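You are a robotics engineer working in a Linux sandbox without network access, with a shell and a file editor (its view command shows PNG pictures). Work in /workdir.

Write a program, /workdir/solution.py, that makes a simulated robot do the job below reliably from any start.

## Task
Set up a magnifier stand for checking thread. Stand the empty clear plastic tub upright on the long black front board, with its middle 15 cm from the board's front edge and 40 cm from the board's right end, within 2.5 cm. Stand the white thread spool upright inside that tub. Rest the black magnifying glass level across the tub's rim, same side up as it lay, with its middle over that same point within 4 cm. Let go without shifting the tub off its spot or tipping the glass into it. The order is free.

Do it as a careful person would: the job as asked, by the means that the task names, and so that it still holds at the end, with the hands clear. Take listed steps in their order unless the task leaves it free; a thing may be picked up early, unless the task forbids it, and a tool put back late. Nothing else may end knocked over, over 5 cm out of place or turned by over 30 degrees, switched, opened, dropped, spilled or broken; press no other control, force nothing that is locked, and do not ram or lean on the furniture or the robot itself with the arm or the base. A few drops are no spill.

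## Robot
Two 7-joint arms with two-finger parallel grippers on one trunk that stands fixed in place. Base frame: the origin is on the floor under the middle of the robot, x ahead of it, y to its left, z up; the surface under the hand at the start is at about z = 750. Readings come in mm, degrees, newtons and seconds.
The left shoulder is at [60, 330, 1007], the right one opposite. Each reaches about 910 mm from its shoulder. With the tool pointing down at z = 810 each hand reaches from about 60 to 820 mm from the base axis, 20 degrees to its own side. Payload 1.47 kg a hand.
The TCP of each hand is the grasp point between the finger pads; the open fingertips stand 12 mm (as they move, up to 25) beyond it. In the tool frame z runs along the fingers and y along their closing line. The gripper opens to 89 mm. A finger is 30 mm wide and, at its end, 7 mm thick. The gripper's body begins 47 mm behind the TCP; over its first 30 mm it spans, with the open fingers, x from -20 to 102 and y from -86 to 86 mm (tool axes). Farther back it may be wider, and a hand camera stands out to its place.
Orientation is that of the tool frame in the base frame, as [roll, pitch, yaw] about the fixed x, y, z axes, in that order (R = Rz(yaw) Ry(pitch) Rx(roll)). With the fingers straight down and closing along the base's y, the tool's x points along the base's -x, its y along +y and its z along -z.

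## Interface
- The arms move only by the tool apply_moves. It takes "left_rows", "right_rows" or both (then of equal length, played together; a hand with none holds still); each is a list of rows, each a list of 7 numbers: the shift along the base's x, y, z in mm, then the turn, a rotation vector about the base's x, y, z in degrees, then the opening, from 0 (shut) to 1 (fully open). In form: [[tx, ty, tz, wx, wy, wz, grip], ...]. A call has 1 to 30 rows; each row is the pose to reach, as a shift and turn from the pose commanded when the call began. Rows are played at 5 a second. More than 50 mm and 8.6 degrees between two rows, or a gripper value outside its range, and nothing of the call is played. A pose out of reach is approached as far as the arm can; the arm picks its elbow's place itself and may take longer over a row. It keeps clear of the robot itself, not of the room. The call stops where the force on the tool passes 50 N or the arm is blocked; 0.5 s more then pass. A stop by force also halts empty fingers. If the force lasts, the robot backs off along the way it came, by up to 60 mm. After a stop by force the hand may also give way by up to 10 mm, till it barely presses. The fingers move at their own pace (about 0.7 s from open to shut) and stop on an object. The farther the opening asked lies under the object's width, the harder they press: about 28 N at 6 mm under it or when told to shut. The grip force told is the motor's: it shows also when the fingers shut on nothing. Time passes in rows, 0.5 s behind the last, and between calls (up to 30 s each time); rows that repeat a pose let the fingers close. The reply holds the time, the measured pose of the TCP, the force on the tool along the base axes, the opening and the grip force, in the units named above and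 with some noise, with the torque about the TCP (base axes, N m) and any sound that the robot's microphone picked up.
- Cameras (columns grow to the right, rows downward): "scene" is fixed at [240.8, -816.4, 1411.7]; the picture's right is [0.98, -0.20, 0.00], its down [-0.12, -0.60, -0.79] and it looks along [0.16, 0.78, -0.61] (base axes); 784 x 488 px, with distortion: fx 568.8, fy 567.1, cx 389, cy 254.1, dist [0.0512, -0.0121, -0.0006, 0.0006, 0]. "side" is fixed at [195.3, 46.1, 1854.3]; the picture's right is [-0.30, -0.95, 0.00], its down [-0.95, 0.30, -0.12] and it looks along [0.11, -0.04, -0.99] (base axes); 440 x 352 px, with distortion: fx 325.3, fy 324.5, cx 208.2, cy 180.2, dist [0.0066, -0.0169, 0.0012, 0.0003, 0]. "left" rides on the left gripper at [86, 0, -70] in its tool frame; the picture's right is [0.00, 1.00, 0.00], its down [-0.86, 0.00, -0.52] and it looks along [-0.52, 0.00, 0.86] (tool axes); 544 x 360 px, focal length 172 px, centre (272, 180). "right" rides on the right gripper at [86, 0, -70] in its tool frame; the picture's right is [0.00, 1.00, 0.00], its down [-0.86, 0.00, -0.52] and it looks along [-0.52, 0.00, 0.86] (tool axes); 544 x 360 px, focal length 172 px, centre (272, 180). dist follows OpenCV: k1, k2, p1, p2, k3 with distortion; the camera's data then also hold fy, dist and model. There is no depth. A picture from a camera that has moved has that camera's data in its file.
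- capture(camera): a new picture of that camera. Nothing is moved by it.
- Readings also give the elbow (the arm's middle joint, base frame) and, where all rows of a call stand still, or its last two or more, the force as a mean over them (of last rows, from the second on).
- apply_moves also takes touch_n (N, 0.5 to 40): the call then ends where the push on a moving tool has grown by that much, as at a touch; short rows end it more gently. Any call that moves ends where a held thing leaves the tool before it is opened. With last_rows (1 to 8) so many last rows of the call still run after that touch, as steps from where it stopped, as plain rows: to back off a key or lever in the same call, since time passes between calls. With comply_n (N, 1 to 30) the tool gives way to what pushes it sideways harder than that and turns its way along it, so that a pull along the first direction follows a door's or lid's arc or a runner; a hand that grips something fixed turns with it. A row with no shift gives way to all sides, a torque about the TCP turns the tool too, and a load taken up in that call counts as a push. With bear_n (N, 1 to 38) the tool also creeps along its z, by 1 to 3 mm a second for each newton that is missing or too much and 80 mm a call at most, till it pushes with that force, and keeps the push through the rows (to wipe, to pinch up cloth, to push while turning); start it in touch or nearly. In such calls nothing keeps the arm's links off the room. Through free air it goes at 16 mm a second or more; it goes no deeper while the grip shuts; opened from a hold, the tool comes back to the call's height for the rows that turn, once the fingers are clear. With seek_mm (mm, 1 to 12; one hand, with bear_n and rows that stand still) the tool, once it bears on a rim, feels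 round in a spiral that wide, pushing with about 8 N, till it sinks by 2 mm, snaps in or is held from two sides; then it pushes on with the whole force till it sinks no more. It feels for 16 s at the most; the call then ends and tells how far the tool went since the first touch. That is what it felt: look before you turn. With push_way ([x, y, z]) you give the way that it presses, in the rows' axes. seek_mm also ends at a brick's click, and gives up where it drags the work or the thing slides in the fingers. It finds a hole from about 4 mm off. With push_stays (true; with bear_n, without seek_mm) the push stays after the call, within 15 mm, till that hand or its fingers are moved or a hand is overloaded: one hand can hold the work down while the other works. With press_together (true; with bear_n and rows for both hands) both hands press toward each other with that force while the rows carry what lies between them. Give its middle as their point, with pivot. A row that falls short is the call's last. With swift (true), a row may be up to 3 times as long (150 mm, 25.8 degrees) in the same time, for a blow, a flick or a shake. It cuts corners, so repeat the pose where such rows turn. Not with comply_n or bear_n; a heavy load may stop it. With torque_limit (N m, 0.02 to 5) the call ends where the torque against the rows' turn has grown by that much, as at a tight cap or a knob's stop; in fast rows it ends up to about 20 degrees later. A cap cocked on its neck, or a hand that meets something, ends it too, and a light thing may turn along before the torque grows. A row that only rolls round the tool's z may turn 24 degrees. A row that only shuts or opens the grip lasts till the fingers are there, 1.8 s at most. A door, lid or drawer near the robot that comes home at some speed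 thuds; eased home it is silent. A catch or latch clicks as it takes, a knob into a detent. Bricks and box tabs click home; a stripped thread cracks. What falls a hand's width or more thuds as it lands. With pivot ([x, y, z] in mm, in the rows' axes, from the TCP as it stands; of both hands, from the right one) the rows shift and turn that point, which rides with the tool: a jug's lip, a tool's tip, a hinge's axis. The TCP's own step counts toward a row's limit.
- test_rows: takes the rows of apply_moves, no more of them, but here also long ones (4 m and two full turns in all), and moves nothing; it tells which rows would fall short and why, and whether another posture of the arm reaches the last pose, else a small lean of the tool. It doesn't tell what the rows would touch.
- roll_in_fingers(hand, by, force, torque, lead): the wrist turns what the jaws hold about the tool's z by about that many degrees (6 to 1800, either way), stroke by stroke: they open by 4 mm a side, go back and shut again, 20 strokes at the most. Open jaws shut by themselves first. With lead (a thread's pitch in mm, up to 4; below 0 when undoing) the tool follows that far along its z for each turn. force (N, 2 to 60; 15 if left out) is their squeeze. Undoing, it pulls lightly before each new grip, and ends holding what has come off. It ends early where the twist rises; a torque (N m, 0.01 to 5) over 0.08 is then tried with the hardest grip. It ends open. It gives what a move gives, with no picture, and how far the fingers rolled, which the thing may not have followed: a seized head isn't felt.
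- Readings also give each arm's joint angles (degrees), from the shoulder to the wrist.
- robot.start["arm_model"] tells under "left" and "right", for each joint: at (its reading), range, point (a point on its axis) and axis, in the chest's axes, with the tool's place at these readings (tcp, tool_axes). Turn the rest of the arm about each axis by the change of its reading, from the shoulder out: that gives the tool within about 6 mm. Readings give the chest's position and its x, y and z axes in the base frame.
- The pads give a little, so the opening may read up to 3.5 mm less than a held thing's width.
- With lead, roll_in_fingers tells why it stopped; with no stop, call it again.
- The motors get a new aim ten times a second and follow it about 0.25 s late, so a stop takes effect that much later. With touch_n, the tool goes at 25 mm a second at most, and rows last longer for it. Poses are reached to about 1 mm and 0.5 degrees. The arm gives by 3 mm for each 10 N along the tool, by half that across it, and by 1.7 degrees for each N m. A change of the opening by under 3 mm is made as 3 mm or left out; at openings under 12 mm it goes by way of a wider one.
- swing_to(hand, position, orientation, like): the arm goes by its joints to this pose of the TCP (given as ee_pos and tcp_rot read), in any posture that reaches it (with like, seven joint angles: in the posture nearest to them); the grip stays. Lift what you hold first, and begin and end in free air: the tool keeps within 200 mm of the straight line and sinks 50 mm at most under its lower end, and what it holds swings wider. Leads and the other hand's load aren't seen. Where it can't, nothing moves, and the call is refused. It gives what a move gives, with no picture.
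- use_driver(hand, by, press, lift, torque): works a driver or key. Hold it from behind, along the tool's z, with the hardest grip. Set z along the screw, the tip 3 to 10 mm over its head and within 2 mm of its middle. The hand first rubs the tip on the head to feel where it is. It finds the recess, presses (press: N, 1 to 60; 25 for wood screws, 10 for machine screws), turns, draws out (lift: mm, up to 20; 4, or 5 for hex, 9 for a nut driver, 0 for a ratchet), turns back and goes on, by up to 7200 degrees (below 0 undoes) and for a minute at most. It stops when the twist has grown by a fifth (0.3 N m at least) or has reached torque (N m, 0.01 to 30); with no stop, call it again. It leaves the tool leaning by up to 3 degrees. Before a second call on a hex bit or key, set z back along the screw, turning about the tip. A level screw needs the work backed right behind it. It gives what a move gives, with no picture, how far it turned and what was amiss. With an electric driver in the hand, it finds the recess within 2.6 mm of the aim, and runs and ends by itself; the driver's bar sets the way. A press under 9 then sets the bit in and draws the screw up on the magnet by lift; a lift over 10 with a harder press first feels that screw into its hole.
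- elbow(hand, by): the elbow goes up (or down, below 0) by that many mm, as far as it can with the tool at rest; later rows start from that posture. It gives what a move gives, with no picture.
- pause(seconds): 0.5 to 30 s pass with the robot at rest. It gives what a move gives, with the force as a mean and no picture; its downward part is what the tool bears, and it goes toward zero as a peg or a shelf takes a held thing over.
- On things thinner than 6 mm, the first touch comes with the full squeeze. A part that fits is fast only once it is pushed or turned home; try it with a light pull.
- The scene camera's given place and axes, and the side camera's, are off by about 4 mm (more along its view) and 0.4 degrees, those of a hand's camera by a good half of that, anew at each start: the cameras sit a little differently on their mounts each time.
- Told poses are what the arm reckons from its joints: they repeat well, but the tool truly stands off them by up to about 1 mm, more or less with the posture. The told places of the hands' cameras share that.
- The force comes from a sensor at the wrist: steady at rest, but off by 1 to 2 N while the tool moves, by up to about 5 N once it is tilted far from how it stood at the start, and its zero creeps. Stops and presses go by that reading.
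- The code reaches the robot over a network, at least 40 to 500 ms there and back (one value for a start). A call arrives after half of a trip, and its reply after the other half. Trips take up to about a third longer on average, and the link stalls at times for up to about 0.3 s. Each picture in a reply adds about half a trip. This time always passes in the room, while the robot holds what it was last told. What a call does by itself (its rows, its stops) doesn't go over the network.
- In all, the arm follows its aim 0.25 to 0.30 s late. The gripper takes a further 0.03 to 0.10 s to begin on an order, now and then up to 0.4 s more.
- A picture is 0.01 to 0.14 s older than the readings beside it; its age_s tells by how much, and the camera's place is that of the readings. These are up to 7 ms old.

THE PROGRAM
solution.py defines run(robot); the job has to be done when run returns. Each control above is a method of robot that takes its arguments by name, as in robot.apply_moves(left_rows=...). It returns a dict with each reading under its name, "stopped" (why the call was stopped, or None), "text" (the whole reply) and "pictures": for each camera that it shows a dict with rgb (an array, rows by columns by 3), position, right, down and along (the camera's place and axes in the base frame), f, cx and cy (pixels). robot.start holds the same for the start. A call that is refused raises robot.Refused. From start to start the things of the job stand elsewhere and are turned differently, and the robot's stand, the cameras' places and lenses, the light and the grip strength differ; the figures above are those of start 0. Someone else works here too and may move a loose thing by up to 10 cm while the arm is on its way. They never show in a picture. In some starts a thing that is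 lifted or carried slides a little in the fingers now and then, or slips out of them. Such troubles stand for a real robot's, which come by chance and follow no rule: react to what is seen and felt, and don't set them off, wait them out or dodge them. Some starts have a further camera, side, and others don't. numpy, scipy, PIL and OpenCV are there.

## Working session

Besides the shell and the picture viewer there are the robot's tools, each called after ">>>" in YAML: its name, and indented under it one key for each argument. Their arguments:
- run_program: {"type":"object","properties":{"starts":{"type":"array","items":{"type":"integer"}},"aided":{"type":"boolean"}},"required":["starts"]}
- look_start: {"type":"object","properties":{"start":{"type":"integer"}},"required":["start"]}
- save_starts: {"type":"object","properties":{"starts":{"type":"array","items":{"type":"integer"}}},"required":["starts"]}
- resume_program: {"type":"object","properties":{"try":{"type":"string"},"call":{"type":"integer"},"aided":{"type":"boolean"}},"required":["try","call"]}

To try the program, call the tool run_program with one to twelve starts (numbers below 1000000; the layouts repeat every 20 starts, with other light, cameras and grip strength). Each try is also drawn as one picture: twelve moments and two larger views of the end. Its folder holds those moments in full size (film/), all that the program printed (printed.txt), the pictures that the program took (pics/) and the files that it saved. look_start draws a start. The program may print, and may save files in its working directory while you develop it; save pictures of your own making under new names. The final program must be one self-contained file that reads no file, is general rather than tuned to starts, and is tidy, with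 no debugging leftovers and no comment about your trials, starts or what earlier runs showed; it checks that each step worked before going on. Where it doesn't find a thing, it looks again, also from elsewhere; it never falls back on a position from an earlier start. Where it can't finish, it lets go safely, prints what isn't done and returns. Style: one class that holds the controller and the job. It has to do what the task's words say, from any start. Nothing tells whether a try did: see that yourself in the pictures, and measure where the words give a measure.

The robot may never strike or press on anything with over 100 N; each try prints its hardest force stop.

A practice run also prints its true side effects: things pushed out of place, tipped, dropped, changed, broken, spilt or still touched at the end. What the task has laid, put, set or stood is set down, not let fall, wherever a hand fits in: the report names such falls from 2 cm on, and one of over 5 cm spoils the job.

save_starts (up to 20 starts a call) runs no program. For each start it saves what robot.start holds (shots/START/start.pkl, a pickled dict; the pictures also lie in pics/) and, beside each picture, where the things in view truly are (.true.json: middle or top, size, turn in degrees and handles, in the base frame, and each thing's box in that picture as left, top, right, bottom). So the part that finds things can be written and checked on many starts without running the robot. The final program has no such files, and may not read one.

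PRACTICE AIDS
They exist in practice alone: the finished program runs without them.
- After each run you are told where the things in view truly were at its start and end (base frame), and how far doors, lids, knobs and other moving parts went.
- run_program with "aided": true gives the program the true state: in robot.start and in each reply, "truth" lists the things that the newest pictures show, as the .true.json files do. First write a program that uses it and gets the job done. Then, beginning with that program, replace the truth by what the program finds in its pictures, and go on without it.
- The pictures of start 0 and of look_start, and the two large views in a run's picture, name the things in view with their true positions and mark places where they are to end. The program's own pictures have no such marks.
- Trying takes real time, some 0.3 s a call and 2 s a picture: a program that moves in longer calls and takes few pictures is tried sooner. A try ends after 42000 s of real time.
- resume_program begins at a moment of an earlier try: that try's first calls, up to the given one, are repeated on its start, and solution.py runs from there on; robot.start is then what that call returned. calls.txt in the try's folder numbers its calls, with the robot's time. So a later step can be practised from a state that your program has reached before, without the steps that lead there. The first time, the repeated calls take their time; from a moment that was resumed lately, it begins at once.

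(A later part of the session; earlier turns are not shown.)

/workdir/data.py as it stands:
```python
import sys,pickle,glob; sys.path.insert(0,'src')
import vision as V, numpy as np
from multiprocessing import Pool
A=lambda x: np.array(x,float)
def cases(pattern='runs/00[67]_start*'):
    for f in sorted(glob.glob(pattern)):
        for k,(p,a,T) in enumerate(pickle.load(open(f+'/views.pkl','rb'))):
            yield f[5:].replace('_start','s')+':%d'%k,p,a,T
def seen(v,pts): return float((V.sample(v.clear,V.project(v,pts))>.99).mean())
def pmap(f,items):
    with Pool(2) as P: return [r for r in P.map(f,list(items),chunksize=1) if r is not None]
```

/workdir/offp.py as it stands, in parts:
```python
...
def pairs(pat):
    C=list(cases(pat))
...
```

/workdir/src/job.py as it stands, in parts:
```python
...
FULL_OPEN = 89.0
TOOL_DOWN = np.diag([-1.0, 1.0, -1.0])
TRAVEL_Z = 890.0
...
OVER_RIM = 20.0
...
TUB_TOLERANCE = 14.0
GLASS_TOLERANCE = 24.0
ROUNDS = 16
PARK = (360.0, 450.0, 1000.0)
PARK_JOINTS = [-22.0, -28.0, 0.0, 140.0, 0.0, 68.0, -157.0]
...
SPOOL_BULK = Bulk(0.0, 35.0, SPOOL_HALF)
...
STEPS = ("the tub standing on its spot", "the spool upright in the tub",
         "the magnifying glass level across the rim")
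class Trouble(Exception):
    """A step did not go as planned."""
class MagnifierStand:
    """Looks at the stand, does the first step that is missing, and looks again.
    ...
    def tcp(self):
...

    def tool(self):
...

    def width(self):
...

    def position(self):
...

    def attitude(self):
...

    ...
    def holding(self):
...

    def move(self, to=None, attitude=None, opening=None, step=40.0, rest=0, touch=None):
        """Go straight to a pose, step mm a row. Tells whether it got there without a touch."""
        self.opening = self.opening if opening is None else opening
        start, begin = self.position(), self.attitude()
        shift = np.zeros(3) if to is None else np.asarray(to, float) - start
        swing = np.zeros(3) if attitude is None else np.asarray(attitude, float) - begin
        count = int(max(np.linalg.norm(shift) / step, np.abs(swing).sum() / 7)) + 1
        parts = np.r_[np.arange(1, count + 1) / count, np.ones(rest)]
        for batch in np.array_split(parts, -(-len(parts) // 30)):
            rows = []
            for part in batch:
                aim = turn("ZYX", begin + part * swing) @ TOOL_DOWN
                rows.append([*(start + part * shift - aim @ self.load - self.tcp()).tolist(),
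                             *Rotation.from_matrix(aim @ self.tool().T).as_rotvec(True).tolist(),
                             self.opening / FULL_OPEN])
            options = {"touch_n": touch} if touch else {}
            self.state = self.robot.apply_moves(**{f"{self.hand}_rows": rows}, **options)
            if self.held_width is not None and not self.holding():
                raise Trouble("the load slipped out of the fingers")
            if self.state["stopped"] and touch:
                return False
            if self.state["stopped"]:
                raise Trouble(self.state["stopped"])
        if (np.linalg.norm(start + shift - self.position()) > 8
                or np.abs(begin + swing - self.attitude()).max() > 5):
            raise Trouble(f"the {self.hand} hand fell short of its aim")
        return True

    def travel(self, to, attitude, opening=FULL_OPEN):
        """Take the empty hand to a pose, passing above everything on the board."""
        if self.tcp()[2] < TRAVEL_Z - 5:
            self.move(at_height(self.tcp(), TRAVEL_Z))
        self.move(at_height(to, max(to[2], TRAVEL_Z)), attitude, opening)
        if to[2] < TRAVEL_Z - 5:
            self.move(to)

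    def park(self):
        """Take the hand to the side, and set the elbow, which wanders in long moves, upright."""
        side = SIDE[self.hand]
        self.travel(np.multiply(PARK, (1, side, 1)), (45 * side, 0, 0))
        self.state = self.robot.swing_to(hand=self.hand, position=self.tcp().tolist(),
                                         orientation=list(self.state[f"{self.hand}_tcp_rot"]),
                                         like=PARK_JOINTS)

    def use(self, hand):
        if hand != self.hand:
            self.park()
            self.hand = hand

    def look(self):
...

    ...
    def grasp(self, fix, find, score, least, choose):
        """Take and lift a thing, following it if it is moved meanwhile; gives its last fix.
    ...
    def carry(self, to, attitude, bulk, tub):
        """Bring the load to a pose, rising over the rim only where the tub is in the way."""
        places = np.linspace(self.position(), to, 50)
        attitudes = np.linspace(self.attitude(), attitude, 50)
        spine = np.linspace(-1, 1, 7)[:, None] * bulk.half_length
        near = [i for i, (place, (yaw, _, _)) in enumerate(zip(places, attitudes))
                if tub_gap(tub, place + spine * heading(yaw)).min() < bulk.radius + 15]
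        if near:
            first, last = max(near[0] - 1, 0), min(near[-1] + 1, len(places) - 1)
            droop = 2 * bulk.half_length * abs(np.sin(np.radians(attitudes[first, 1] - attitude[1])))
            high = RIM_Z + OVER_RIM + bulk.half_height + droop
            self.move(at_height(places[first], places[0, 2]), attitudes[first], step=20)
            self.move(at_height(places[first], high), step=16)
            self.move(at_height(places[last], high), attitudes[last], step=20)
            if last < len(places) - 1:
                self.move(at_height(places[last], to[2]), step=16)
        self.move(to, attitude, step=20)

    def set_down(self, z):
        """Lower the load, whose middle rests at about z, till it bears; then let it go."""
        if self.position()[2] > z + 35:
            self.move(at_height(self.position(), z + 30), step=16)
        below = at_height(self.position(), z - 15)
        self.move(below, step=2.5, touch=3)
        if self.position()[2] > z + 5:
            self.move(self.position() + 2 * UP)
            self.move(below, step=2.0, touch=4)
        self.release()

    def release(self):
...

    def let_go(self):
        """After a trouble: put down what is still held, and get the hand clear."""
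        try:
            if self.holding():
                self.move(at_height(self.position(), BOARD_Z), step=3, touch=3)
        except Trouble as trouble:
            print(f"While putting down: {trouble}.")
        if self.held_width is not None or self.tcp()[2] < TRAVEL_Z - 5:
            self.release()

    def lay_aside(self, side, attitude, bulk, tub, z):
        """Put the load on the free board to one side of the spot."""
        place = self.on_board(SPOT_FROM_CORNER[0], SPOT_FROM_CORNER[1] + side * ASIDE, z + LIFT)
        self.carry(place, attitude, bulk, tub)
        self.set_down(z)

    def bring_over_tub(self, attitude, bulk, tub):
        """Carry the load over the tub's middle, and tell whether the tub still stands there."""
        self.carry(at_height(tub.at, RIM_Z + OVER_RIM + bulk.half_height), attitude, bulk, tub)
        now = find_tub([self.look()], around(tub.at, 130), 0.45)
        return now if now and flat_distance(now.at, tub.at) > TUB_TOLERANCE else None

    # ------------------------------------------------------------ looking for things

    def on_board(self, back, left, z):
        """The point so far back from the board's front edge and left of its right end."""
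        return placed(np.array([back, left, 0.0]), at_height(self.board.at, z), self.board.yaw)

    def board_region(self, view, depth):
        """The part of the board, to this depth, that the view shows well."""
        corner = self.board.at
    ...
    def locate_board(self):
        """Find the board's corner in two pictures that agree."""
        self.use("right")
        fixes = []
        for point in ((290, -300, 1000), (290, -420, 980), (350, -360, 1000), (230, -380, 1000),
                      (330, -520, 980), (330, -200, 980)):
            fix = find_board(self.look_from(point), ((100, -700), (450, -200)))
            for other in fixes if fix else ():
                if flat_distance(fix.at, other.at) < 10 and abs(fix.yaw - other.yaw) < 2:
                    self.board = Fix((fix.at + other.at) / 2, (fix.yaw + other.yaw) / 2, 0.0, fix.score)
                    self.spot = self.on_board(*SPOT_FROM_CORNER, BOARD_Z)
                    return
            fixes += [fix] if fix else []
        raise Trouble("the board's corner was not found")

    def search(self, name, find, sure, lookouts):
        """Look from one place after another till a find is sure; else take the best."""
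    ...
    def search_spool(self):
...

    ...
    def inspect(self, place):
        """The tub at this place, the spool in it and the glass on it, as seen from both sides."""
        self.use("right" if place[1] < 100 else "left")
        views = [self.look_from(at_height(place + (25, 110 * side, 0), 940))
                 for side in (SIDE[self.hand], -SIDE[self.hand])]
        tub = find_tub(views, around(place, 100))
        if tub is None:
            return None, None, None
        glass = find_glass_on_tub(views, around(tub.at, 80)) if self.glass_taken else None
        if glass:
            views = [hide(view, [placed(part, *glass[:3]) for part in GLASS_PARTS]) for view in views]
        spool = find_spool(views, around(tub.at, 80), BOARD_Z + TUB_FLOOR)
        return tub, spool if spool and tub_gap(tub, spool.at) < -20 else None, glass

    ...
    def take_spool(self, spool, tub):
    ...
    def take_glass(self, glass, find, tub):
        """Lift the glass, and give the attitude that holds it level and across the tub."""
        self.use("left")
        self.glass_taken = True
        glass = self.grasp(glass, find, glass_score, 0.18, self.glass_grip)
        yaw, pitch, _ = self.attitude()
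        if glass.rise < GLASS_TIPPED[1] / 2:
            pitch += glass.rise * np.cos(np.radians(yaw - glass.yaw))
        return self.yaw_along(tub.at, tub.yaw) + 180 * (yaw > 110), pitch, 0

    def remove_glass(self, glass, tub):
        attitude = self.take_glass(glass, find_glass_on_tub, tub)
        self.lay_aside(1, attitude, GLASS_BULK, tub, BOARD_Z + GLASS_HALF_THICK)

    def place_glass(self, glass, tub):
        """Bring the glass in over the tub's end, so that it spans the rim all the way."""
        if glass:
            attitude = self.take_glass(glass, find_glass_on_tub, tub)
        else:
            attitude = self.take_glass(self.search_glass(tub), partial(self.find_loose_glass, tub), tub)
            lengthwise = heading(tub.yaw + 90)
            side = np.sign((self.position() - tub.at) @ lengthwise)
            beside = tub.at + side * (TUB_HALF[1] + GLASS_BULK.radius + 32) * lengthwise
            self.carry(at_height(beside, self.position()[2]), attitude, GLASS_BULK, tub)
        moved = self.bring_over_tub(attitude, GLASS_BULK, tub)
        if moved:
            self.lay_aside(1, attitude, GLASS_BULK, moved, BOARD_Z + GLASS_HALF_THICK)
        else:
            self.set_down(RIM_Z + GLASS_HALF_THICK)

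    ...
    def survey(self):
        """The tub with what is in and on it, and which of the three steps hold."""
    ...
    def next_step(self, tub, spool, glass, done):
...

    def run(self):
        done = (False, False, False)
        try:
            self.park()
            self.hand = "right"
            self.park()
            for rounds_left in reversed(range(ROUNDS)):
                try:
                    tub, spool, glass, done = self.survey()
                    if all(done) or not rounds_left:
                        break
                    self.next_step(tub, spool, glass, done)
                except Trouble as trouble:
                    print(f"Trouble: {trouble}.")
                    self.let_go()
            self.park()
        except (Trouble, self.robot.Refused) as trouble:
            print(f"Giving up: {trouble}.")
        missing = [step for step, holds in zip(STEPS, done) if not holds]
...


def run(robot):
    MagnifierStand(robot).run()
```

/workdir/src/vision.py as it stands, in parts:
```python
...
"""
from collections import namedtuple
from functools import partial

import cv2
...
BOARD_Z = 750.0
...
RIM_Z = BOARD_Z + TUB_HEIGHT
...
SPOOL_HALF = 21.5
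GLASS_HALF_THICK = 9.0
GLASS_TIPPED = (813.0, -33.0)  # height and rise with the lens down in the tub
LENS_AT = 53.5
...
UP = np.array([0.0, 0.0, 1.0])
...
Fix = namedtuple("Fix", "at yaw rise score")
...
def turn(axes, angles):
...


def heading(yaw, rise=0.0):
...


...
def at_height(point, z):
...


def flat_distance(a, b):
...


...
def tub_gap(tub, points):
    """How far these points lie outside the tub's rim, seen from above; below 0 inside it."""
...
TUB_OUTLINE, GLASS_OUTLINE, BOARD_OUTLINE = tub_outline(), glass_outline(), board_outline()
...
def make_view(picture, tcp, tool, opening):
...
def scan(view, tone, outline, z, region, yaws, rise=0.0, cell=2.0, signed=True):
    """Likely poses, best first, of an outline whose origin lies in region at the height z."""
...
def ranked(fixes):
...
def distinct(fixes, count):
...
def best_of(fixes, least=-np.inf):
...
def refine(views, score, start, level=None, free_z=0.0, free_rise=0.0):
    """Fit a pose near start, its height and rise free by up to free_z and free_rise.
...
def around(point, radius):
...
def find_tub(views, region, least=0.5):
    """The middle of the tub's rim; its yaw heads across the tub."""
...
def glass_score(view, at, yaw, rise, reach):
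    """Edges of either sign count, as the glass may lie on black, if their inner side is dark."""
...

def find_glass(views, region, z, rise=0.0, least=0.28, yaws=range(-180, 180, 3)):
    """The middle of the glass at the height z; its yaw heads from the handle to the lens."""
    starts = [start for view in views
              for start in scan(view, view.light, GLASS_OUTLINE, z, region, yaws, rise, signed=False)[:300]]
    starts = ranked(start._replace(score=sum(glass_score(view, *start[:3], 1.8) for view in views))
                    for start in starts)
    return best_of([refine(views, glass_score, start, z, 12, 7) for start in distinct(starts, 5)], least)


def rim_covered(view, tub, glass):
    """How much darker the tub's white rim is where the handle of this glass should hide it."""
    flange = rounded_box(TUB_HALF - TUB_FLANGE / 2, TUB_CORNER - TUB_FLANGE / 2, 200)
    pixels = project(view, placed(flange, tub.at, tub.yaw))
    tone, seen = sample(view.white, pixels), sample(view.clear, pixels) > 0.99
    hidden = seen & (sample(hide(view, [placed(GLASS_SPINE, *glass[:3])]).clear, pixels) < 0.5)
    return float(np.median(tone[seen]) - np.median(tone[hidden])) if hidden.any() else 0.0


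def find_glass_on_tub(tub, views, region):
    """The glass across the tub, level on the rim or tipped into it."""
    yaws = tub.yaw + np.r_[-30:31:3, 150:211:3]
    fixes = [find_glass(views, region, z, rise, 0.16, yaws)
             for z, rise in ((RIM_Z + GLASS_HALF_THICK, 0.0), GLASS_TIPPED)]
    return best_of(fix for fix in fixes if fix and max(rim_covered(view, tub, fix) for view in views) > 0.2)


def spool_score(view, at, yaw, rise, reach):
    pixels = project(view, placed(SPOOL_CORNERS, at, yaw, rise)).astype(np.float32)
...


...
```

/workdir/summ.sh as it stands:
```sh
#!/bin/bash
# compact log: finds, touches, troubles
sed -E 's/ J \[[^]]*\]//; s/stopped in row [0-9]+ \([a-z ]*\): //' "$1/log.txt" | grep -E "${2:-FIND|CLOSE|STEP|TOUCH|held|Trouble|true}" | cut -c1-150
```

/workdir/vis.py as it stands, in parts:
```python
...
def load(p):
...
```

```bash
cd /workdir; export OMP_NUM_THREADS=1; python3 - <<'E'
s=open('src/vision.py').read()
old=s[s.index('def find_glass(views'):s.index('def spool_score')]
new='''def find_glass(views, region, z, rise=0.0, least=0.28, yaws=range(-180, 180, 3)):
    """The middle of the glass at the height z; its yaw heads from the handle to the lens.

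    The handle's sheen can pass for its edge, so the best fit is also tried swung about the lens.
    """
    starts = [start for view in views
              for start in scan(view, view.light, GLASS_OUTLINE, z, region, yaws, rise, signed=False)[:300]]
    starts = ranked(start._replace(score=sum(glass_score(view, *start[:3], 1.8) for view in views))
                    for start in starts)
    fixes = ranked(refine(views, glass_score, start, z, 12, 7) for start in distinct(starts, 5))
    swung = [Fix(fix.at + LENS_AT * (heading(fix.yaw, rise) - heading(yaw, rise)), yaw, rise, 0.0)
             for fix in fixes[:1] for yaw in fix.yaw + np.array([-8, -4, 4, 8])]
    return best_of(fixes + [refine(views, glass_score, start, z, 12, 7) for start in swung], least)


def find_glass_on_tub(tub, views, region):
    """The glass across the tub, level on the rim or tipped into it."""
    yaws = tub.yaw + np.r_[-30:31:3, 150:211:3]
    fixes = [find_glass(views, region, z, rise, 0.19, yaws)
             for z, rise in ((RIM_Z + GLASS_HALF_THICK, 0.0), GLASS_TIPPED)]
    return best_of(fix for fix in fixes if fix and tub_gap(tub, fix.at) < 10)


'''
open('src/vision.py','w').write(s.replace(old,new))
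E
cat > offr.py <<'E'
from offp import *
def one(cd):
    vs=[make_view(c[1],*c[2]) for c in cd]; T=cd[1][3]; t=A(T['tub'][0])
    on='glass' in T and flat_distance(T['glass'][0],t)<60
    tub=find_tub(vs,around(t,100)); out=[]
    yaws = tub.yaw + np.r_[-30:31:3, 150:211:3]
    for z,rise in ((825,0.),GLASS_TIPPED):
        f=find_glass(vs,around(tub.at,95),z,rise,-1,yaws)
        out.append(round(f.score,2))
    return cd[0][0],on,round(tub.score,2),out
if __name__=='__main__':
    R=pmap(one,pairs(sys.argv[1]))
    for r in R:
        if r[1] or max(r[3])>.13 : print(r)
    N=A([r[3] for r in R if not r[1]]); print(len(N),np.percentile(N,(50,90,100),axis=0).T)
E
time python3 offr.py 'runs/00[89]_start*'
```

```text
('008s11:5', False, 0.7, [0.15, 0.12])
('008s11:10', False, 0.69, [0.11, 0.14])
('008s11:28', True, 0.59, [0.32, 0.16])
('008s2:5', False, 0.69, [0.08, 0.15])
('009s10:25', True, 0.6, [0.29, 0.15])
('009s12:7', False, 0.67, [0.14, 0.11])
('009s12:24', True, 0.56, [0.32, 0.15])
('009s13:22', True, 0.59, [0.35, 0.15])
('009s2:22', True, 0.55, [0.27, 0.16])
('009s3:22', True, 0.6, [0.3, 0.16])
('009s8:47', True, 0.6, [0.27, 0.14])
59 [[0.11 0.13 0.15]
 [0.11 0.13 0.15]]
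real	2m45.324s
user	5m25.925s
sys	0m0.456s
```

```bash
cd /workdir; export OMP_NUM_THREADS=1; sed -i 's/z, rise, 0.19, yaws)/z, rise, 0.2, yaws)/' src/vision.py; python3 - <<'E'
s=open('src/job.py').read()
def sub(a,b,new):
    global s
    i=s.index(a); j=s.index(b,i); s=s[:i]+new+s[j:]
def rep(a,b):
    global s
    assert s.count(a)==1,(a,s.count(a)); s=s.replace(a,b)
sub('    def move(self','    def travel(','''    def play(self, poses, touch):
        """Send poses, each a position followed by an attitude, as the rows of one call."""
        rows = []
        for pose in poses:
            aim = turn("ZYX", pose[3:]) @ TOOL_DOWN
            rows.append([*(pose[:3] - aim @ self.load - self.tcp()).tolist(),
                         *Rotation.from_matrix(aim @ self.tool().T).as_rotvec(True).tolist(),
                         self.opening / FULL_OPEN])
        options = {"touch_n": touch} if touch else {}
        self.state = self.robot.apply_moves(**{f"{self.hand}_rows": rows}, **options)
        if self.held_width is not None and not self.holding():
            raise Trouble("the load slipped out of the fingers")

    def follow(self, corners, step, rest=0, touch=None):
        """Go straight from pose to pose, step mm a row. Tells whether it got there without a touch."""
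        poses = [np.r_[self.position(), self.attitude()]]
        for corner in corners:
            change = corner - poses[-1]
            count = int(max(np.linalg.norm(change[:3]) / step, np.abs(change[3:]).sum() / 7)) + 1
            poses += list(np.linspace(poses[-1], corner, count + 1))
        poses = poses[2:] + poses[-1:] * rest
        for batch in np.array_split(poses, -(-len(poses) // 30)):
            self.play(batch, touch)
            if self.state["stopped"] and touch:
                return False
            if self.state["stopped"]:
                raise Trouble(self.state["stopped"])
        if (np.linalg.norm(poses[-1][:3] - self.position()) > 8
                or np.abs(poses[-1][3:] - self.attitude()).max() > 5):
            raise Trouble(f"the {self.hand} hand fell short of its aim")
        return True

    def move(self, to=None, attitude=None, opening=None, step=40.0, rest=0, touch=None):
        self.opening = self.opening if opening is None else opening
        pose = np.r_[self.position() if to is None else to,
                     self.attitude() if attitude is None else attitude]
        return self.follow([pose], step, rest, touch)

''')
sub('        self.state = self.robot.swing_to','    def use(','''        with suppress(self.robot.Refused):
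            self.state = self.robot.swing_to(hand=self.hand, position=self.tcp().tolist(),
                                             orientation=list(self.state[f"{self.hand}_tcp_rot"]),
                                             like=PARK_JOINTS)

''')
sub('        places = np.linspace(self.position(), to, 50)','    def set_down','''        line = np.linspace(np.r_[self.position(), self.attitude()], np.r_[to, attitude], 50)
        spine = np.linspace(-1, 1, 7)[:, None] * bulk.half_length
        near = [i for i, pose in enumerate(line)
                if tub_gap(tub, pose[:3] + spine * heading(pose[3])).min() < bulk.radius + 15]
        corners = []
        if near:
            first, last = line[max(near[0] - 1, 0)], line[min(near[-1] + 1, len(line) - 1)]
            droop = 2 * bulk.half_length * abs(np.sin(np.radians(first[4] - attitude[1])))
            high = RIM_Z + OVER_RIM + bulk.half_height + droop
            corners = [np.r_[pose[:2], z, pose[3:]]
                       for pose, z in ((first, line[0, 2]), (first, high), (last, high), (last, to[2]))]
        self.follow(corners + [line[-1]], 18)

''')
sub('    def let_go(self)','    def lay_aside','''    def let_go(self):
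        """After a trouble: put down what is still held, and get the hand clear."""
        with suppress(Trouble, self.robot.Refused):
            if self.holding():
                self.move(at_height(self.position(), BOARD_Z), step=3, touch=3)
        with suppress(Trouble, self.robot.Refused):
            if self.held_width is not None or self.tcp()[2] < TRAVEL_Z - 5:
                self.release()

''')
sub('        """Carry the load over the tub','    # ------------------------------------------------------------ looking','''        """Carry the load over the tub's middle; if the tub has been moved, give its new fix."""
        self.carry(at_height(tub.at, RIM_Z + OVER_RIM + bulk.half_height), attitude, bulk, tub)
        views = [self.look()]
        now = (best_of([refine(views, tub_score, tub, RIM_Z, 10)], 0.5)
               or find_tub(views, around(tub.at, 130), 0.45))
        return now if now and flat_distance(now.at, tub.at) > TUB_TOLERANCE else None

''')
rep('find_glass_on_tub(views, around(tub.at, 80))','find_glass_on_tub(tub, views, around(tub.at, 95))')
rep('''        attitude = self.take_glass(glass, find_glass_on_tub, tub)
        self.lay_aside''','''        attitude = self.take_glass(glass, find_glass_on_tub, tub)
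        self.lay_aside''')
rep('partial(self.find_loose_glass, tub), tub)','self.find_loose_glass, tub)')
rep('glass = self.grasp(glass, find, glass_score','glass = self.grasp(glass, partial(find, tub), glass_score')
sub('    def run(self):','def run(robot)','''    def run(self):
        done = (False, False, False)
        for rounds_left in reversed(range(ROUNDS)):
            try:
                tub, spool, glass, done = self.survey()
                if all(done) or not rounds_left:
                    break
                self.next_step(tub, spool, glass, done)
            except (Trouble, self.robot.Refused) as trouble:
                print(f"Trouble: {trouble}.")
                self.let_go()
        with suppress(Trouble, self.robot.Refused):
            self.park()
        missing = [step for step, holds in zip(STEPS, done) if not holds]
        print("Not done: " + "; ".join(missing) + "." if missing else "The magnifier stand is set up.")


''')
rep('''        self.use("right")
        fixes = []
        for point''','''        self.use("right")
        self.park()
        fixes = []
        for point''')
rep('ROUNDS = 16','ROUNDS = 24')
open('src/job.py','w').write(s)
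v=open('src/vision.py').read()
v=v.replace('from collections import namedtuple\n','from collections import namedtuple\nfrom contextlib import suppress\n')
open('src/vision.py','w').write(v)
E
python3 - <<'E'
import json,glob
import numpy as np
for s in range(20):
    T={}
    for f in glob.glob(f'/workdir/shots/{s}/**/*.true.json',recursive=True):
        d=json.load(open(f))
        d=d if isinstance(d,list) else d.get('things',d)
        for t in d: T[t['name']]=t
    c=np.array(T['dark front board']['top'])-(125,845,0)
    print(s,c[:2],'tub',(T['weighing tub']['centre']-c)[:2],T['weighing tub'].get('yaw'),'spool',(T['thread spool']['centre']-c)[:2],'glass',T['magnifying glass']['centre'],T['magnifying glass'].get('yaw'))
E
for d in runs/008_start11 runs/009_start8; do ./summ.sh $d 'STEP place|Trouble|true glass' | tail -32; done
```

```text
0 [ 250. -440.] tub [165. 754.] 0.0 spool [178.  26.] glass [670.0, 100.0, 772.0] 0.0
1 [ 200. -440.] tub [179. 773.] 0.0 spool [247.  86.] glass [620.0, 100.0, 772.0] 0.0
2 [ 300. -490.] tub [132. 698.] 0.0 spool [244. 252.] glass [720.0, 50.0, 772.0] 0.0
3 [ 250. -490.] tub [158. 854.] 0.0 spool [105. 218.] glass [670.0, 50.0, 772.0] 0.0
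4 [ 250. -390.] tub [171. 706.] 0.0 spool [ 49. 134.] glass [670.0, 150.0, 772.0] 0.0
5 [ 300. -390.] tub [147. 857.] 0.0 spool [247. 228.] glass [720.0, 150.0, 772.0] 0.0
6 [ 300. -440.] tub [231. 775.] 0.0 spool [199.  56.] glass [720.0, 100.0, 772.0] 0.0
7 [ 250. -390.] tub [156. 729.] 0.0 spool [220. 184.] glass [670.0, 150.0, 772.0] 0.0
8 [ 250. -490.] tub [210. 706.] 0.0 spool [110. 141.] glass [670.0, 50.0, 772.0] 0.0
9 [ 200. -490.] tub [185. 730.] 0.0 spool [ 73. 169.] glass [620.0, 50.0, 772.0] 0.0
10 [ 300. -490.] tub [160. 746.] 0.0 spool [194. 208.] glass [720.0, 50.0, 772.0] 0.0
11 [ 250. -440.] tub [172. 621.] 0.0 spool [ 67. 278.] glass [670.0, 100.0, 772.0] 0.0
12 [ 200. -440.] tub [166. 818.] 0.0 spool [136.  66.] glass [620.0, 100.0, 772.0] 0.0
13 [ 250. -490.] tub [172. 671.] 0.0 spool [ 15. 401.] glass [670.0, 50.0, 772.0] 0.0
14 [ 200. -440.] tub [169. 746.] 0.0 spool [110.  70.] glass [620.0, 100.0, 772.0] 0.0
15 [ 250. -490.] tub [188. 710.] 0.0 spool [166. 126.] glass [670.0, 50.0, 772.0] 0.0
16 [ 250. -440.] tub [179. 752.] 0.0 spool [114. 151.] glass [670.0, 100.0, 772.0] 0.0
17 [ 250. -490.] tub [218. 704.] 0.0 spool [94. 83.] glass [670.0, 50.0, 772.0] 0.0
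18 [ 300. -490.] tub [193. 651.] 0.0 spool [160. 166.] glass [720.0, 50.0, 772.0] 0.0
19 [ 250. -490.] tub [145. 833.] 0.0 spool [136.  55.] glass [670.0, 50.0, 772.0] 0.0
        true glass [670.0, 100.0, 772.0] 0.0 0
STEP place_tub
STEP place_spool
STEP place_glass
        true glass [669.0, 100.0, 772.0] -1.0 0
Trouble: the load slipped out of the fingers.
STEP place_glass
        true glass [669.0, 101.0, 772.0] -1.0 0
        true glass [669.0, 101.0, 788.0] -1.0 0
        true glass [401.0, 121.0, 786.0] 0.0 5
        true glass [400.0, 107.0, 785.0] 0.0 5
        true glass [401.0, 107.0, 843.0] 0.0 5
        true glass [402.0, -43.0, 840.0] 1.0 9
        true glass [403.0, -42.0, 840.0] 1.0 9
        true glass [402.0, -42.0, 825.0] 1.0 0
        true glass [402.0, -43.0, 825.0] 1.0 0
STEP place_tub
STEP place_spool
STEP place_glass
        true glass [670.0, 51.0, 772.0] -1.0 0
        true glass [668.0, 51.0, 772.0] 0.0 0
Trouble: the load slipped out of the fingers.
STEP place_glass
        true glass [669.0, 53.0, 772.0] -1.0 0
        true glass [667.0, 53.0, 772.0] -2.0 0
Trouble: the load slipped out of the fingers.
STEP place_glass
Trouble: the left hand fell short of its aim.
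STEP place_glass
        true glass [667.0, 55.0, 772.0] -3.0 0
        true glass [667.0, 55.0, 788.0] -3.0 0
        true glass [630.0, 58.0, 772.0] -3.0 0
Trouble: the load slipped out of the fingers.
STEP place_glass
        true glass [630.0, 60.0, 772.0] -4.0 0
        true glass [631.0, 60.0, 787.0] -4.0 0
        true glass [592.0, 62.0, 772.0] -3.0 0
Trouble: the load slipped out of the fingers.
STEP place_glass
        true glass [592.0, 64.0, 772.0] -4.0 0
        true glass [592.0, 64.0, 787.0] -4.0 0
        true glass [401.0, 73.0, 788.0] -1.0 0
        true glass [400.0, 59.0, 787.0] -1.0 0
        true glass [400.0, 60.0, 846.0] -1.0 0
        true glass [402.0, -92.0, 844.0] 0.0 1
        true glass [400.0, -91.0, 845.0] -1.0 1
        true glass [401.0, -91.0, 845.0] -1.0 1
        true glass [400.0, -92.0, 825.0] -1.0 0
```

```bash
cd /workdir; cat > src/fault.py <<'E'

# ======== practice-only: put the scene into awkward states to test the recoveries
import os as _os, re as _re
_m = _re.search(r'start(\d+)', _os.getcwd())
_CASE = int(_m.group(1)) // 1000 if _m else 0
_fired = []
def _drop(self, to, attitude, bulk=None, tub=None):
    _fired.append(1); print('STEP <drop%d>' % _CASE)
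    if bulk: _carry(self, to, attitude, bulk, tub)
    else: self.move(to, attitude, step=20)
    self.move(opening=self.width() + 25, rest=3)
_carry = MagnifierStand.carry
_over = MagnifierStand.bring_over_tub
def _bring(self, attitude, bulk, tub):
    if not _fired:
        T = tub.at
        if bulk is SPOOL_BULK:
            if _CASE == 1: _drop(self, T + (20, -88, 41), attitude, bulk, tub)
            if _CASE == 2: _carry(self, T + (10, 20, 50), attitude, bulk, tub); _drop(self, T + (10, 20, 30), (0, -50, 0))
            if _CASE == 3: self.move(self.position() + 15 * UP); _drop(self, self.position(), (self.attitude()[0] - 25, -55, 0))
            if _CASE == 10: _drop(self, T + (0, 0, 41), attitude, bulk, tub)
        else:
            if _CASE == 4: _drop(self, self.position() + (0, 30, 0), np.add(attitude, (25, 0, 0)))
            if _CASE == 5: _drop(self, T + (0, 92, 29), attitude, bulk, tub)
            if _CASE == 6: _drop(self, T + (5, 50, 29), np.add(attitude, (10, 0, 0)), bulk, tub)
            if _CASE == 9: _drop(self, T + (-42, 35, 29), attitude, bulk, tub)
    return _over(self, attitude, bulk, tub)
MagnifierStand.bring_over_tub = _bring
_next = MagnifierStand.next_step
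def _next_step(self, tub, spool, glass, done):
    if not _fired and _CASE == 7 and done[0] and done[1]:
        _fired.append(1); print('STEP <shift tub>')
        self.use('left'); self.grasp(tub, find_tub, tub_score, 0.35, self.tub_grip)
        self.move(self.position() + (-30, -60, 0), np.add(self.attitude(), (20, 0, 0)), step=10); self.set_down(RIM_Z)
    elif not _fired and _CASE == 8:
        _fired.append(1); print('STEP <spool to spot>')
        self.take_spool(self.search_spool(), tub)
        self.carry(at_height(self.spot + (20, -30, 0), self.position()[2]), (0, 0, 0), SPOOL_BULK, tub); self.set_down(BOARD_Z + SPOOL_HALF)
    else: _next(self, tub, spool, glass, done)
MagnifierStand.next_step = _next_step
E
cat src/vision.py src/job.py src/debug.py src/fault.py > solution.py; python3 -c "import solution"; rm -rf __pycache__
```

```text
(no output)
```

>>> run_program:
  starts: [2014,3015,4016,9017]
  aided: true

```text
start 2014: the program ran to its end; ended at 983 s after 497 calls; force stops 0; side effects: thread spool tipped; bundle s was pushed out of place; sorting tray was pushed out of place; thread spool was dropped, not set down; thread spool was let fall 7 cm into its place; picture: runs/011_start2014/film.png
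truly, at the start (base frame, mm): weighing tub middle [369.0, 306.0, 783.0], turned 0.0 degrees; dark front board top [325.0, 405.0, 750.0], turned -90.0 degrees; thread spool middle [310.0, -370.0, 771.0], turned 131.0 degrees; empty tub top [369.0, 306.0, 754.0], turned 0.0 degrees; magnifying glass middle [620.0, 100.0, 772.0], turned 0.0 degrees; kitchen scale tare button middle [519.0, 45.0, 764.0], slid to -0.0 (shut 0.0, open 2.0); kitchen scale middle [605.0, 100.0, 754.0], turned -90.0 degrees; size label middle [532.0, -165.0, 749.0], turned 0.0 degrees; size label middle [538.0, -195.0, 749.0], turned 20.0 degrees; size label middle [531.0, -135.0, 749.0], turned -16.0 degrees; size label middle [536.0, -104.0, 749.0], turned 21.0 degrees; size label middle [572.0, -165.0, 749.0], turned -34.0 degrees; size label middle [531.0, -75.0, 749.0], turned 26.0 degrees; size label middle [577.0, -195.0, 749.0], turned -21.0 degrees; size label middle [576.0, -136.0, 749.0], turned 1.0 degrees; sorting tray middle [575.0, -120.0, 753.0], turned -90.0 degrees
truly, at the end (base frame, mm): weighing tub middle [358.0, -36.0, 783.0], turned -3.0 degrees; dark front board top [325.0, 405.0, 750.0], turned -90.0 degrees; thread spool middle [367.0, -19.0, 775.0], turned 74.0 degrees; empty tub top [358.0, -36.0, 754.0], turned -3.0 degrees; magnifying glass middle [356.0, -36.0, 825.0], turned -5.0 degrees; marker middle [606.0, 445.0, 759.0], turned -70.0 degrees; notebook middle [585.0, 373.0, 754.0], turned -158.0 degrees; ledger middle [627.0, 384.0, 747.0], turned -90.0 degrees; marker cap middle [660.0, 464.0, 759.0], turned -70.0 degrees; size label middle [542.0, -217.0, 749.0], turned -7.0 degrees; S and M label tub middle [662.0, 565.0, 790.0], turned -93.0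 degrees; plastic mailer middle [648.0, 337.0, 753.0], its own corners [[601.0, 436.0, 761.0], [584.0, 248.0, 750.0], [694.0, 238.0, 750.0], [710.0, 427.0, 750.0]], 100% lying open; size label middle [578.0, -235.0, 749.0], turned -48.0 degrees; size label middle [546.0, -181.0, 749.0], turned -21.0 degrees; size label middle [612.0, -239.0, 749.0], turned -35.0 degrees; size label middle [585.0, -199.0, 749.0], turned -57.0 degrees
truly, parts that move: kitchen scale tare button slides from 0 (shut) to 2 (open) mm: -0 at the start, -0 to -0 on the way, -0 at the end
place_tub place_spool [Trouble: the load slipped out of the fingers.] let_go place_spool [Trouble: no good grip was found.] let_go place_spool [Trouble: no good grip was found.] let_go place_spool [Trouble: no good grip was found.] let_go place_spool [Trouble: no good grip was found.] let_go place_spool [Trouble: the right hand fell short of its aim.] let_go place_spool [Trouble: the thing to take is no longer in sight.] let_go place_spool [Trouble: the thing to take is no longer in sight.] let_go place_spool lay_aside place_spool <drop2> [Trouble: the load slipped out of the fingers.] let_go place_glass [The magnifier stand is set up.]

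start 3015: the program ran to its end; ended at 264 s after 132 calls; force stops 0; side effects: thread spool tipped; picture: runs/011_start3015/film.png
truly, at the start (base frame, mm): weighing tub middle [438.0, 220.0, 783.0], turned 0.0 degrees; dark front board top [375.0, 355.0, 750.0], turned -90.0 degrees; thread spool middle [416.0, -364.0, 771.0], turned 59.0 degrees; empty tub top [438.0, 220.0, 754.0], turned 0.0 degrees; magnifying glass middle [670.0, 50.0, 772.0], turned 0.0 degrees; kitchen scale tare button middle [569.0, -5.0, 764.0], slid to -0.0 (shut 0.0, open 2.0); size label middle [582.0, -215.0, 749.0], turned 0.0 degrees; size label middle [588.0, -245.0, 749.0], turned 20.0 degrees; size label middle [581.0, -185.0, 749.0], turned -16.0 degrees; size label middle [586.0, -154.0, 749.0], turned 21.0 degrees; kitchen scale middle [655.0, 50.0, 754.0], turned -90.0 degrees; size label middle [581.0, -125.0, 749.0], turned 26.0 degrees; notebook middle [635.0, 323.0, 754.0], turned -158.0 degrees; size label middle [622.0, -215.0, 749.0], turned -34.0 degrees; size label middle [627.0, -245.0, 749.0], turned -21.0 degrees; size label middle [626.0, -186.0, 749.0], turned 1.0 degrees
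truly, at the end (base frame, mm): weighing tub middle [402.0, -90.0, 783.0], turned 0.0 degrees; dark front board top [375.0, 355.0, 750.0], turned -90.0 degrees; thread spool middle [401.0, -91.0, 775.0], turned -7.0 degrees; empty tub top [402.0, -90.0, 754.0], turned 0.0 degrees; magnifying glass middle [403.0, -91.0, 825.0], turned 0.0 degrees; pen middle [637.0, 430.0, 753.0], turned 14.0 degrees; marker middle [656.0, 395.0, 759.0], turned -70.0 degrees; notebook middle [635.0, 323.0, 754.0], turned -158.0 degrees; size label middle [588.0, -245.0, 749.0], turned 20.0 degrees; size label middle [582.0, -215.0, 749.0], turned 0.0 degrees; S and M label tub middle [712.0, 515.0, 790.0], turned -93.0 degrees; size label middle [627.0, -245.0, 749.0], turned -21.0 degrees; ledger middle [677.0, 334.0, 747.0], turned -90.0 degrees; size label middle [581.0, -185.0, 749.0], turned -16.0 degrees; marker cap middle [710.0, 414.0, 759.0], turned -70.0 degrees; size label middle [622.0, -215.0, 749.0], turned -34.0 degrees
truly, parts that move: kitchen scale tare button slides from 0 (shut) to 2 (open) mm: -0 at the start, -0 to -0 on the way, -0 at the end
place_tub place_spool <drop3> [Trouble: the load slipped out of the fingers.] let_go place_spool lay_aside place_spool place_glass [The magnifier stand is set up.]

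start 4016: the program ran to its end; ended at 256 s after 109 calls; force stops 0; side effects: none; picture: runs/011_start4016/film.png
truly, at the start (base frame, mm): weighing tub middle [429.0, 312.0, 783.0], turned 0.0 degrees; dark front board top [375.0, 405.0, 750.0], turned -90.0 degrees; thread spool middle [364.0, -289.0, 771.0], turned -56.0 degrees; empty tub top [429.0, 312.0, 754.0], turned 0.0 degrees; magnifying glass middle [670.0, 100.0, 772.0], turned 0.0 degrees; size label middle [582.0, -165.0, 749.0], turned 0.0 degrees; size label middle [581.0, -135.0, 749.0], turned -16.0 degrees; size label middle [588.0, -195.0, 749.0], turned 20.0 degrees; size label middle [586.0, -104.0, 749.0], turned 21.0 degrees; size label middle [581.0, -75.0, 749.0], turned 26.0 degrees; size label middle [622.0, -165.0, 749.0], turned -34.0 degrees; size label middle [627.0, -195.0, 749.0], turned -21.0 degrees; size label middle [626.0, -136.0, 749.0], turned 1.0 degrees; sorting tray middle [625.0, -120.0, 753.0], turned -90.0 degrees; size label middle [587.0, -45.0, 749.0], turned 19.0 degrees; size label middle [625.0, -104.0, 749.0], turned -2.0 degrees
truly, at the end (base frame, mm): weighing tub middle [400.0, -37.0, 783.0], turned 0.0 degrees; dark front board top [375.0, 405.0, 750.0], turned -90.0 degrees; thread spool middle [400.0, -38.0, 775.0], turned -51.0 degrees; empty tub top [400.0, -37.0, 754.0], turned 0.0 degrees; magnifying glass middle [396.0, -36.0, 825.0], turned 0.0 degrees; pen middle [637.0, 480.0, 753.0], turned 14.0 degrees; marker middle [656.0, 445.0, 759.0], turned -70.0 degrees; notebook middle [635.0, 373.0, 754.0], turned -158.0 degrees; ledger middle [677.0, 384.0, 747.0], turned -90.0 degrees; size label middle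 [588.0, -195.0, 749.0], turned 20.0 degrees; marker cap middle [710.0, 464.0, 759.0], turned -70.0 degrees; S and M label tub middle [712.0, 565.0, 790.0], turned -93.0 degrees; plastic mailer middle [698.0, 337.0, 753.0], its own corners [[651.0, 436.0, 761.0], [634.0, 248.0, 750.0], [744.0, 238.0, 750.0], [760.0, 427.0, 750.0]], 100% lying open; size label middle [582.0, -165.0, 749.0], turned 0.0 degrees; size label middle [627.0, -195.0, 749.0], turned -21.0 degrees
truly, parts that move: kitchen scale tare button slides from 0 (shut) to 2 (open) mm: -0 at the start, -0 to -0 on the way, -0 at the end
place_tub place_spool place_glass <drop4> [Trouble: the load slipped out of the fingers.] let_go place_glass [The magnifier stand is set up.]

start 9017: the program ran to its end; ended at 1250 s after 511 calls; force stops 0; side effects: none; picture: runs/011_start9017/film.png
truly, at the start (base frame, mm): weighing tub middle [468.0, 214.0, 783.0], turned 0.0 degrees; dark front board top [375.0, 355.0, 750.0], turned -90.0 degrees; thread spool middle [344.0, -407.0, 771.0], turned -47.0 degrees; empty tub top [468.0, 214.0, 754.0], turned 0.0 degrees; magnifying glass middle [670.0, 50.0, 772.0], turned 0.0 degrees; kitchen scale tare button middle [569.0, -5.0, 764.0], slid to -0.0 (shut 0.0, open 2.0); size label middle [581.0, -185.0, 749.0], turned -16.0 degrees; size label middle [582.0, -215.0, 749.0], turned 0.0 degrees; size label middle [586.0, -154.0, 749.0], turned 21.0 degrees; size label middle [581.0, -124.0, 749.0], turned 26.0 degrees; size label middle [588.0, -245.0, 749.0], turned 20.0 degrees; kitchen scale middle [655.0, 50.0, 754.0], turned -90.0 degrees; size label middle [587.0, -95.0, 749.0], turned 19.0 degrees; size label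 middle [622.0, -215.0, 749.0], turned -34.0 degrees; size label middle [626.0, -186.0, 749.0], turned 1.0 degrees; sorting tray middle [625.0, -170.0, 753.0], turned -90.0 degrees
truly, at the end (base frame, mm): weighing tub middle [401.0, -87.0, 783.0], turned 0.0 degrees; dark front board top [375.0, 355.0, 750.0], turned -90.0 degrees; thread spool middle [375.0, -106.0, 775.0], turned -46.0 degrees; empty tub top [401.0, -87.0, 754.0], turned 0.0 degrees; magnifying glass middle [398.0, 149.0, 759.0], turned 1.0 degrees; pen middle [637.0, 430.0, 753.0], turned 14.0 degrees; marker middle [656.0, 395.0, 759.0], turned -70.0 degrees; notebook middle [635.0, 323.0, 754.0], turned -158.0 degrees; size label middle [588.0, -245.0, 749.0], turned 20.0 degrees; size label middle [582.0, -215.0, 749.0], turned 0.0 degrees; S and M label tub middle [711.0, 515.0, 790.0], turned -93.0 degrees; size label middle [627.0, -244.0, 749.0], turned -21.0 degrees; ledger middle [676.0, 334.0, 747.0], turned -90.0 degrees; size label middle [581.0, -185.0, 749.0], turned -16.0 degrees; marker cap middle [710.0, 414.0, 759.0], turned -70.0 degrees; size label middle [622.0, -215.0, 749.0], turned -34.0 degrees
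truly, parts that move: kitchen scale tare button slides from 0 (shut) to 2 (open) mm: -0 at the start, -0 to -0 on the way, -0 at the end
place_tub place_spool place_glass <drop9> [Trouble: the load slipped out of the fingers.] let_go remove_glass lay_aside [Trouble: the load slipped out of the fingers.] let_go remove_glass lay_aside [Trouble: the load slipped out of the fingers.] let_go remove_glass lay_aside [Trouble: the load slipped out of the fingers.] let_go place_tub remove_glass lay_aside place_glass remove_glass lay_aside place_glass remove_glass lay_aside place_glass remove_glass lay_aside place_glass remove_glass lay_aside place_glass remove_glass lay_aside place_glass [Trouble: the load slipped out of the fingers.] let_go place_glass remove_glass lay_aside place_glass remove_glass lay_aside [Not done: the magnifying glass level across the rim.]
```

```bash
cd /workdir; sed -E 's/ J \[[^]]*\]//; s/stopped in row [0-9]+ \([a-z ]*\): //' runs/011_start2014/log.txt | awk '/STEP place_spool/{c++} c>=1' | grep -v capture | head -75 | cut -c1-165
```

```text
STEP place_spool
45 R 98.6 [329.3, -264.3, 961.0] [-179.9, 0.1, -180.0] F [0.1, 0.0, 0.1] w 88.8  
    FIND spool(1) [ 307.1 -368.2  771.5] yaw -5.9 rise 90 score 0.86 err [-2.9  1.8  0.5]
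47 R 101.9 [307.2, -369.4, 893.3] [179.6, 0.3, 159.3] F [0.4, 0.1, 0.5] w 60.0  
    FIND spool(1) [ 308.4 -367.9  771.5] yaw 2.0 rise 90 score 0.87 err [-1.6  2.1  0.5]
49 R 104.6 [308.7, -367.2, 853.8] [179.9, -0.3, 159.3] F [-0.1, 0.0, 0.1] w 60.0  
50 R 108.9 [308.3, -367.5, 788.7] [-179.6, -0.2, 159.3] F [0.0, -0.1, 0.2] w 60.0  
    CLOSE d=1 spool(1) [ 307.8 -368.4  771.5] yaw 6.2 rise 90 score 0.86 err [-2.2  1.6  0.5]
52 R 111.4 [308.4, -367.5, 788.2] [-179.6, -0.1, 159.3] F [0.2, -0.2, 0.3] w 27.2  
        true spool [311.0, -368.0, 772.0] 131.0 0
53 R 113.6 [307.2, -368.5, 804.1] [-179.6, -0.1, 159.3] F [0.2, 0.1, -0.2] w 27.2  
        true spool [309.0, -369.0, 788.0] 131.0 0
54 R 117.7 [333.4, -181.2, 874.4] [-179.9, -0.3, 170.3] F [0.0, -0.2, -0.2] w 27.2  
        true spool [336.0, -181.0, 858.0] 142.0 0
55 R 119.4 [340.7, -134.1, 873.2] [-179.7, 0.1, 172.9] F [0.2, 0.1, 0.2] w 13.6 the held thing left the tool ['heard: thud']
        true tub [350.0, -37.0, 783.0] 0.0 0
        true spool [222.0, -118.0, 764.0] -115.0 90
Trouble: the load slipped out of the fingers.
STEP let_go
56 R 120.8 [340.5, -134.3, 873.3] [-179.8, 0.1, 172.8] F [0.2, -0.3, 0.2] w 39.6  
        true spool [222.0, -120.0, 764.0] -115.0 90
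57 R 122.7 [340.8, -134.1, 942.7] [-179.8, 0.1, 172.8] F [-0.2, -0.2, 0.0] w 39.6  
STEP survey
58 R 124.0 [375.5, -145.7, 940.5] [-179.8, 0.0, -179.9] F [0.2, -0.1, 0.1] w 88.8  
60 R 127.4 [375.7, 74.2, 940.2] [179.9, 0.1, -180.0] F [-0.1, 0.0, 0.1] w 88.8  
    FIND tub(2) [347.4 -35.3 816. ] yaw -0.6 rise 0 score 0.72 err [-2.6  1.7  0. ]
    FIND spool(2) none
STEP place_spool
62 R 135.4 [329.3, -266.6, 960.2] [179.6, 0.1, -180.0] F [0.2, -0.1, 0.3] w 88.8  
    FIND spool(1) [ 220.4 -117.1  764. ] yaw 151.8 rise 0 score 0.77 err [-1.6  2.9  0. ]
64 R 138.9 [329.9, -34.5, 959.6] [-179.5, -0.2, -180.0] F [0.2, -0.1, 0.0] w 88.8  
    FIND spool(1) [ 219.5 -118.1  764. ] yaw 153.9 rise 0 score 0.85 err [-2.5  1.9  0. ]
66 R 142.9 [220.1, -118.0, 891.1] [179.9, 0.1, 153.7] F [0.2, 0.1, 0.0] w 44.0  
    FIND spool(1) [ 220.5 -117.9  764. ] yaw -24.7 rise 0 score 0.87 err [-1.5  2.1  0. ]
68 R 145.9 [220.3, -117.6, 845.6] [-179.8, 0.0, 155.2] F [0.3, 0.1, -0.1] w 44.0  
69 R 150.2 [220.2, -117.7, 781.1] [-179.9, 0.0, 155.2] F [0.1, 0.1, 0.2] w 44.0  
    CLOSE d=1 spool(1) [ 220.6 -118.6  764. ] yaw -25.2 rise 0 score 0.85 err [-1.4  1.4  0. ]
71 R 152.6 [220.2, -117.7, 781.3] [180.0, 0.0, 155.7] F [0.1, 0.2, 0.1] w 16.8  
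        true spool [220.0, -118.0, 764.0] -114.0 90
72 R 154.1 [220.3, -117.7, 781.3] [180.0, 0.0, 155.7] F [0.1, 0.2, 0.1] w 44.4  
73 R 155.9 [220.3, -118.3, 845.9] [180.0, 0.0, 155.7] F [0.1, 0.0, -0.1] w 44.4  
74 R 157.2 [221.0, -118.3, 890.2] [180.0, 0.1, 155.7] F [-0.2, 0.2, 0.1] w 44.4  
75 R 158.3 [219.8, -118.2, 890.0] [180.0, 0.0, 155.2] F [0.0, -0.1, 0.3] w 44.4  
    FIND spool(1) [ 219.4 -115.7  764. ] yaw 155.2 rise 0 score 0.86 err [-0.6  2.3  0. ]
77 R 161.2 [219.7, -115.5, 845.7] [-179.9, -0.1, 155.2] F [-0.5, 0.0, 0.1] w 44.4  
78 R 165.4 [219.6, -115.2, 780.6] [179.9, -0.2, 155.1] F [0.0, 0.1, 0.3] w 44.4  
    CLOSE d=1 spool(1) [ 219.2 -116.3  764. ] yaw 155.3 rise 0 score 0.85 err [-0.8  1.7  0. ]
80 R 167.9 [219.7, -115.2, 780.8] [179.9, -0.2, 155.1] F [0.0, 0.1, 0.3] w 16.8  
        true spool [220.0, -115.0, 764.0] -115.0 90
81 R 169.4 [219.7, -115.2, 780.8] [179.9, -0.2, 155.1] F [0.1, 0.0, 0.3] w 44.4  
        true spool [219.0, -115.0, 764.0] -115.0 90
82 R 171.1 [219.1, -116.4, 845.6] [179.8, -0.2, 155.1] F [0.1, -0.3, 0.1] w 44.4  
83 R 172.3 [218.8, -116.0, 890.6] [179.8, -0.2, 155.1] F [0.1, -0.1, -0.2] w 44.4  
84 R 173.4 [219.7, -116.5, 889.1] [-179.6, -0.1, 155.1] F [-0.3, -0.4, 0.1] w 44.4  
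    FIND spool(1) [ 218.3 -113.6  764. ] yaw 155.4 rise 0 score 0.86 err [-0.7  1.4  0. ]
86 R 176.3 [218.5, -112.6, 846.5] [179.8, 0.3, 155.6] F [0.0, 0.0, 0.3] w 44.4  
87 R 180.8 [218.2, -113.9, 775.4] [179.8, 0.2, 155.6] F [0.1, 0.0, 0.2] w 44.4  
    CLOSE d=1 spool(1) [ 218.4 -114.2  764. ] yaw 154.9 rise 0 score 0.84 err [-0.6  0.8  0. ]
89 R 183.1 [218.3, -113.8, 775.4] [179.7, 0.3, 155.6] F [0.0, 0.0, 0.2] w 16.8  
        true spool [218.0, -114.0, 764.0] -114.0 90
90 R 184.8 [218.3, -113.8, 775.4] [179.7, 0.3, 155.6] F [0.2, 0.1, 0.1] w 44.4  
91 R 186.4 [217.4, -113.7, 846.0] [179.7, 0.3, 155.6] F [0.0, -0.1, 0.0] w 44.0  
92 R 188.4 [217.8, -113.9, 888.8] [179.7, 0.3, 155.6] F [0.1, 0.0, 0.2] w 44.4  
93 R 189.5 [217.9, -114.0, 890.0] [179.9, -0.2, 155.6] F [0.0, 0.0, 0.0] w 44.4  
    FIND spool(1) [ 217.6 -111.8  764. ] yaw 155.7 rise 0 score 0.85 err [-0.4  2.2  0. ]
95 R 192.7 [218.0, -111.7, 846.1] [-179.7, -0.1, 155.6] F [0.2, 0.3, 0.3] w 44.4  
96 R 197.7 [217.5, -111.3, 773.7] [-179.8, -0.1, 155.6] F [0.2, -0.2, 0.7] w 44.4 TOUCH 
97 R 198.8 [217.4, -111.3, 775.6] [-179.8, -0.1, 155.6] F [0.2, -0.1, 0.0] w 44.4  
    CLOSE d=1 spool(1) [ 216.8 -112.2  764. ] yaw 155.2 rise 0 score 0.83 err [-1.2  1.8  0. ]
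99 R 201.4 [217.4, -111.3, 775.5] [-179.8, 0.0, 155.6] F [0.3, 0.1, 0.2] w 16.8  
        true spool [217.0, -111.0, 764.0] -114.0 90
100 R 202.9 [217.4, -111.2, 775.5] [-179.8, 0.0, 155.6] F [0.2, 0.1, 0.2] w 44.4  
101 R 204.6 [217.6, -112.1, 847.0] [-180.0, 0.0, 155.6] F [0.0, 0.1, 0.0] w 44.4  
102 R 205.8 [217.2, -112.7, 889.4] [-180.0, 0.0, 155.6] F [0.1, 0.0, 0.2] w 44.4  
103 R 206.9 [217.7, -111.3, 890.2] [-179.8, 0.0, 155.6] F [0.2, 0.0, 0.2] w 44.4  
```

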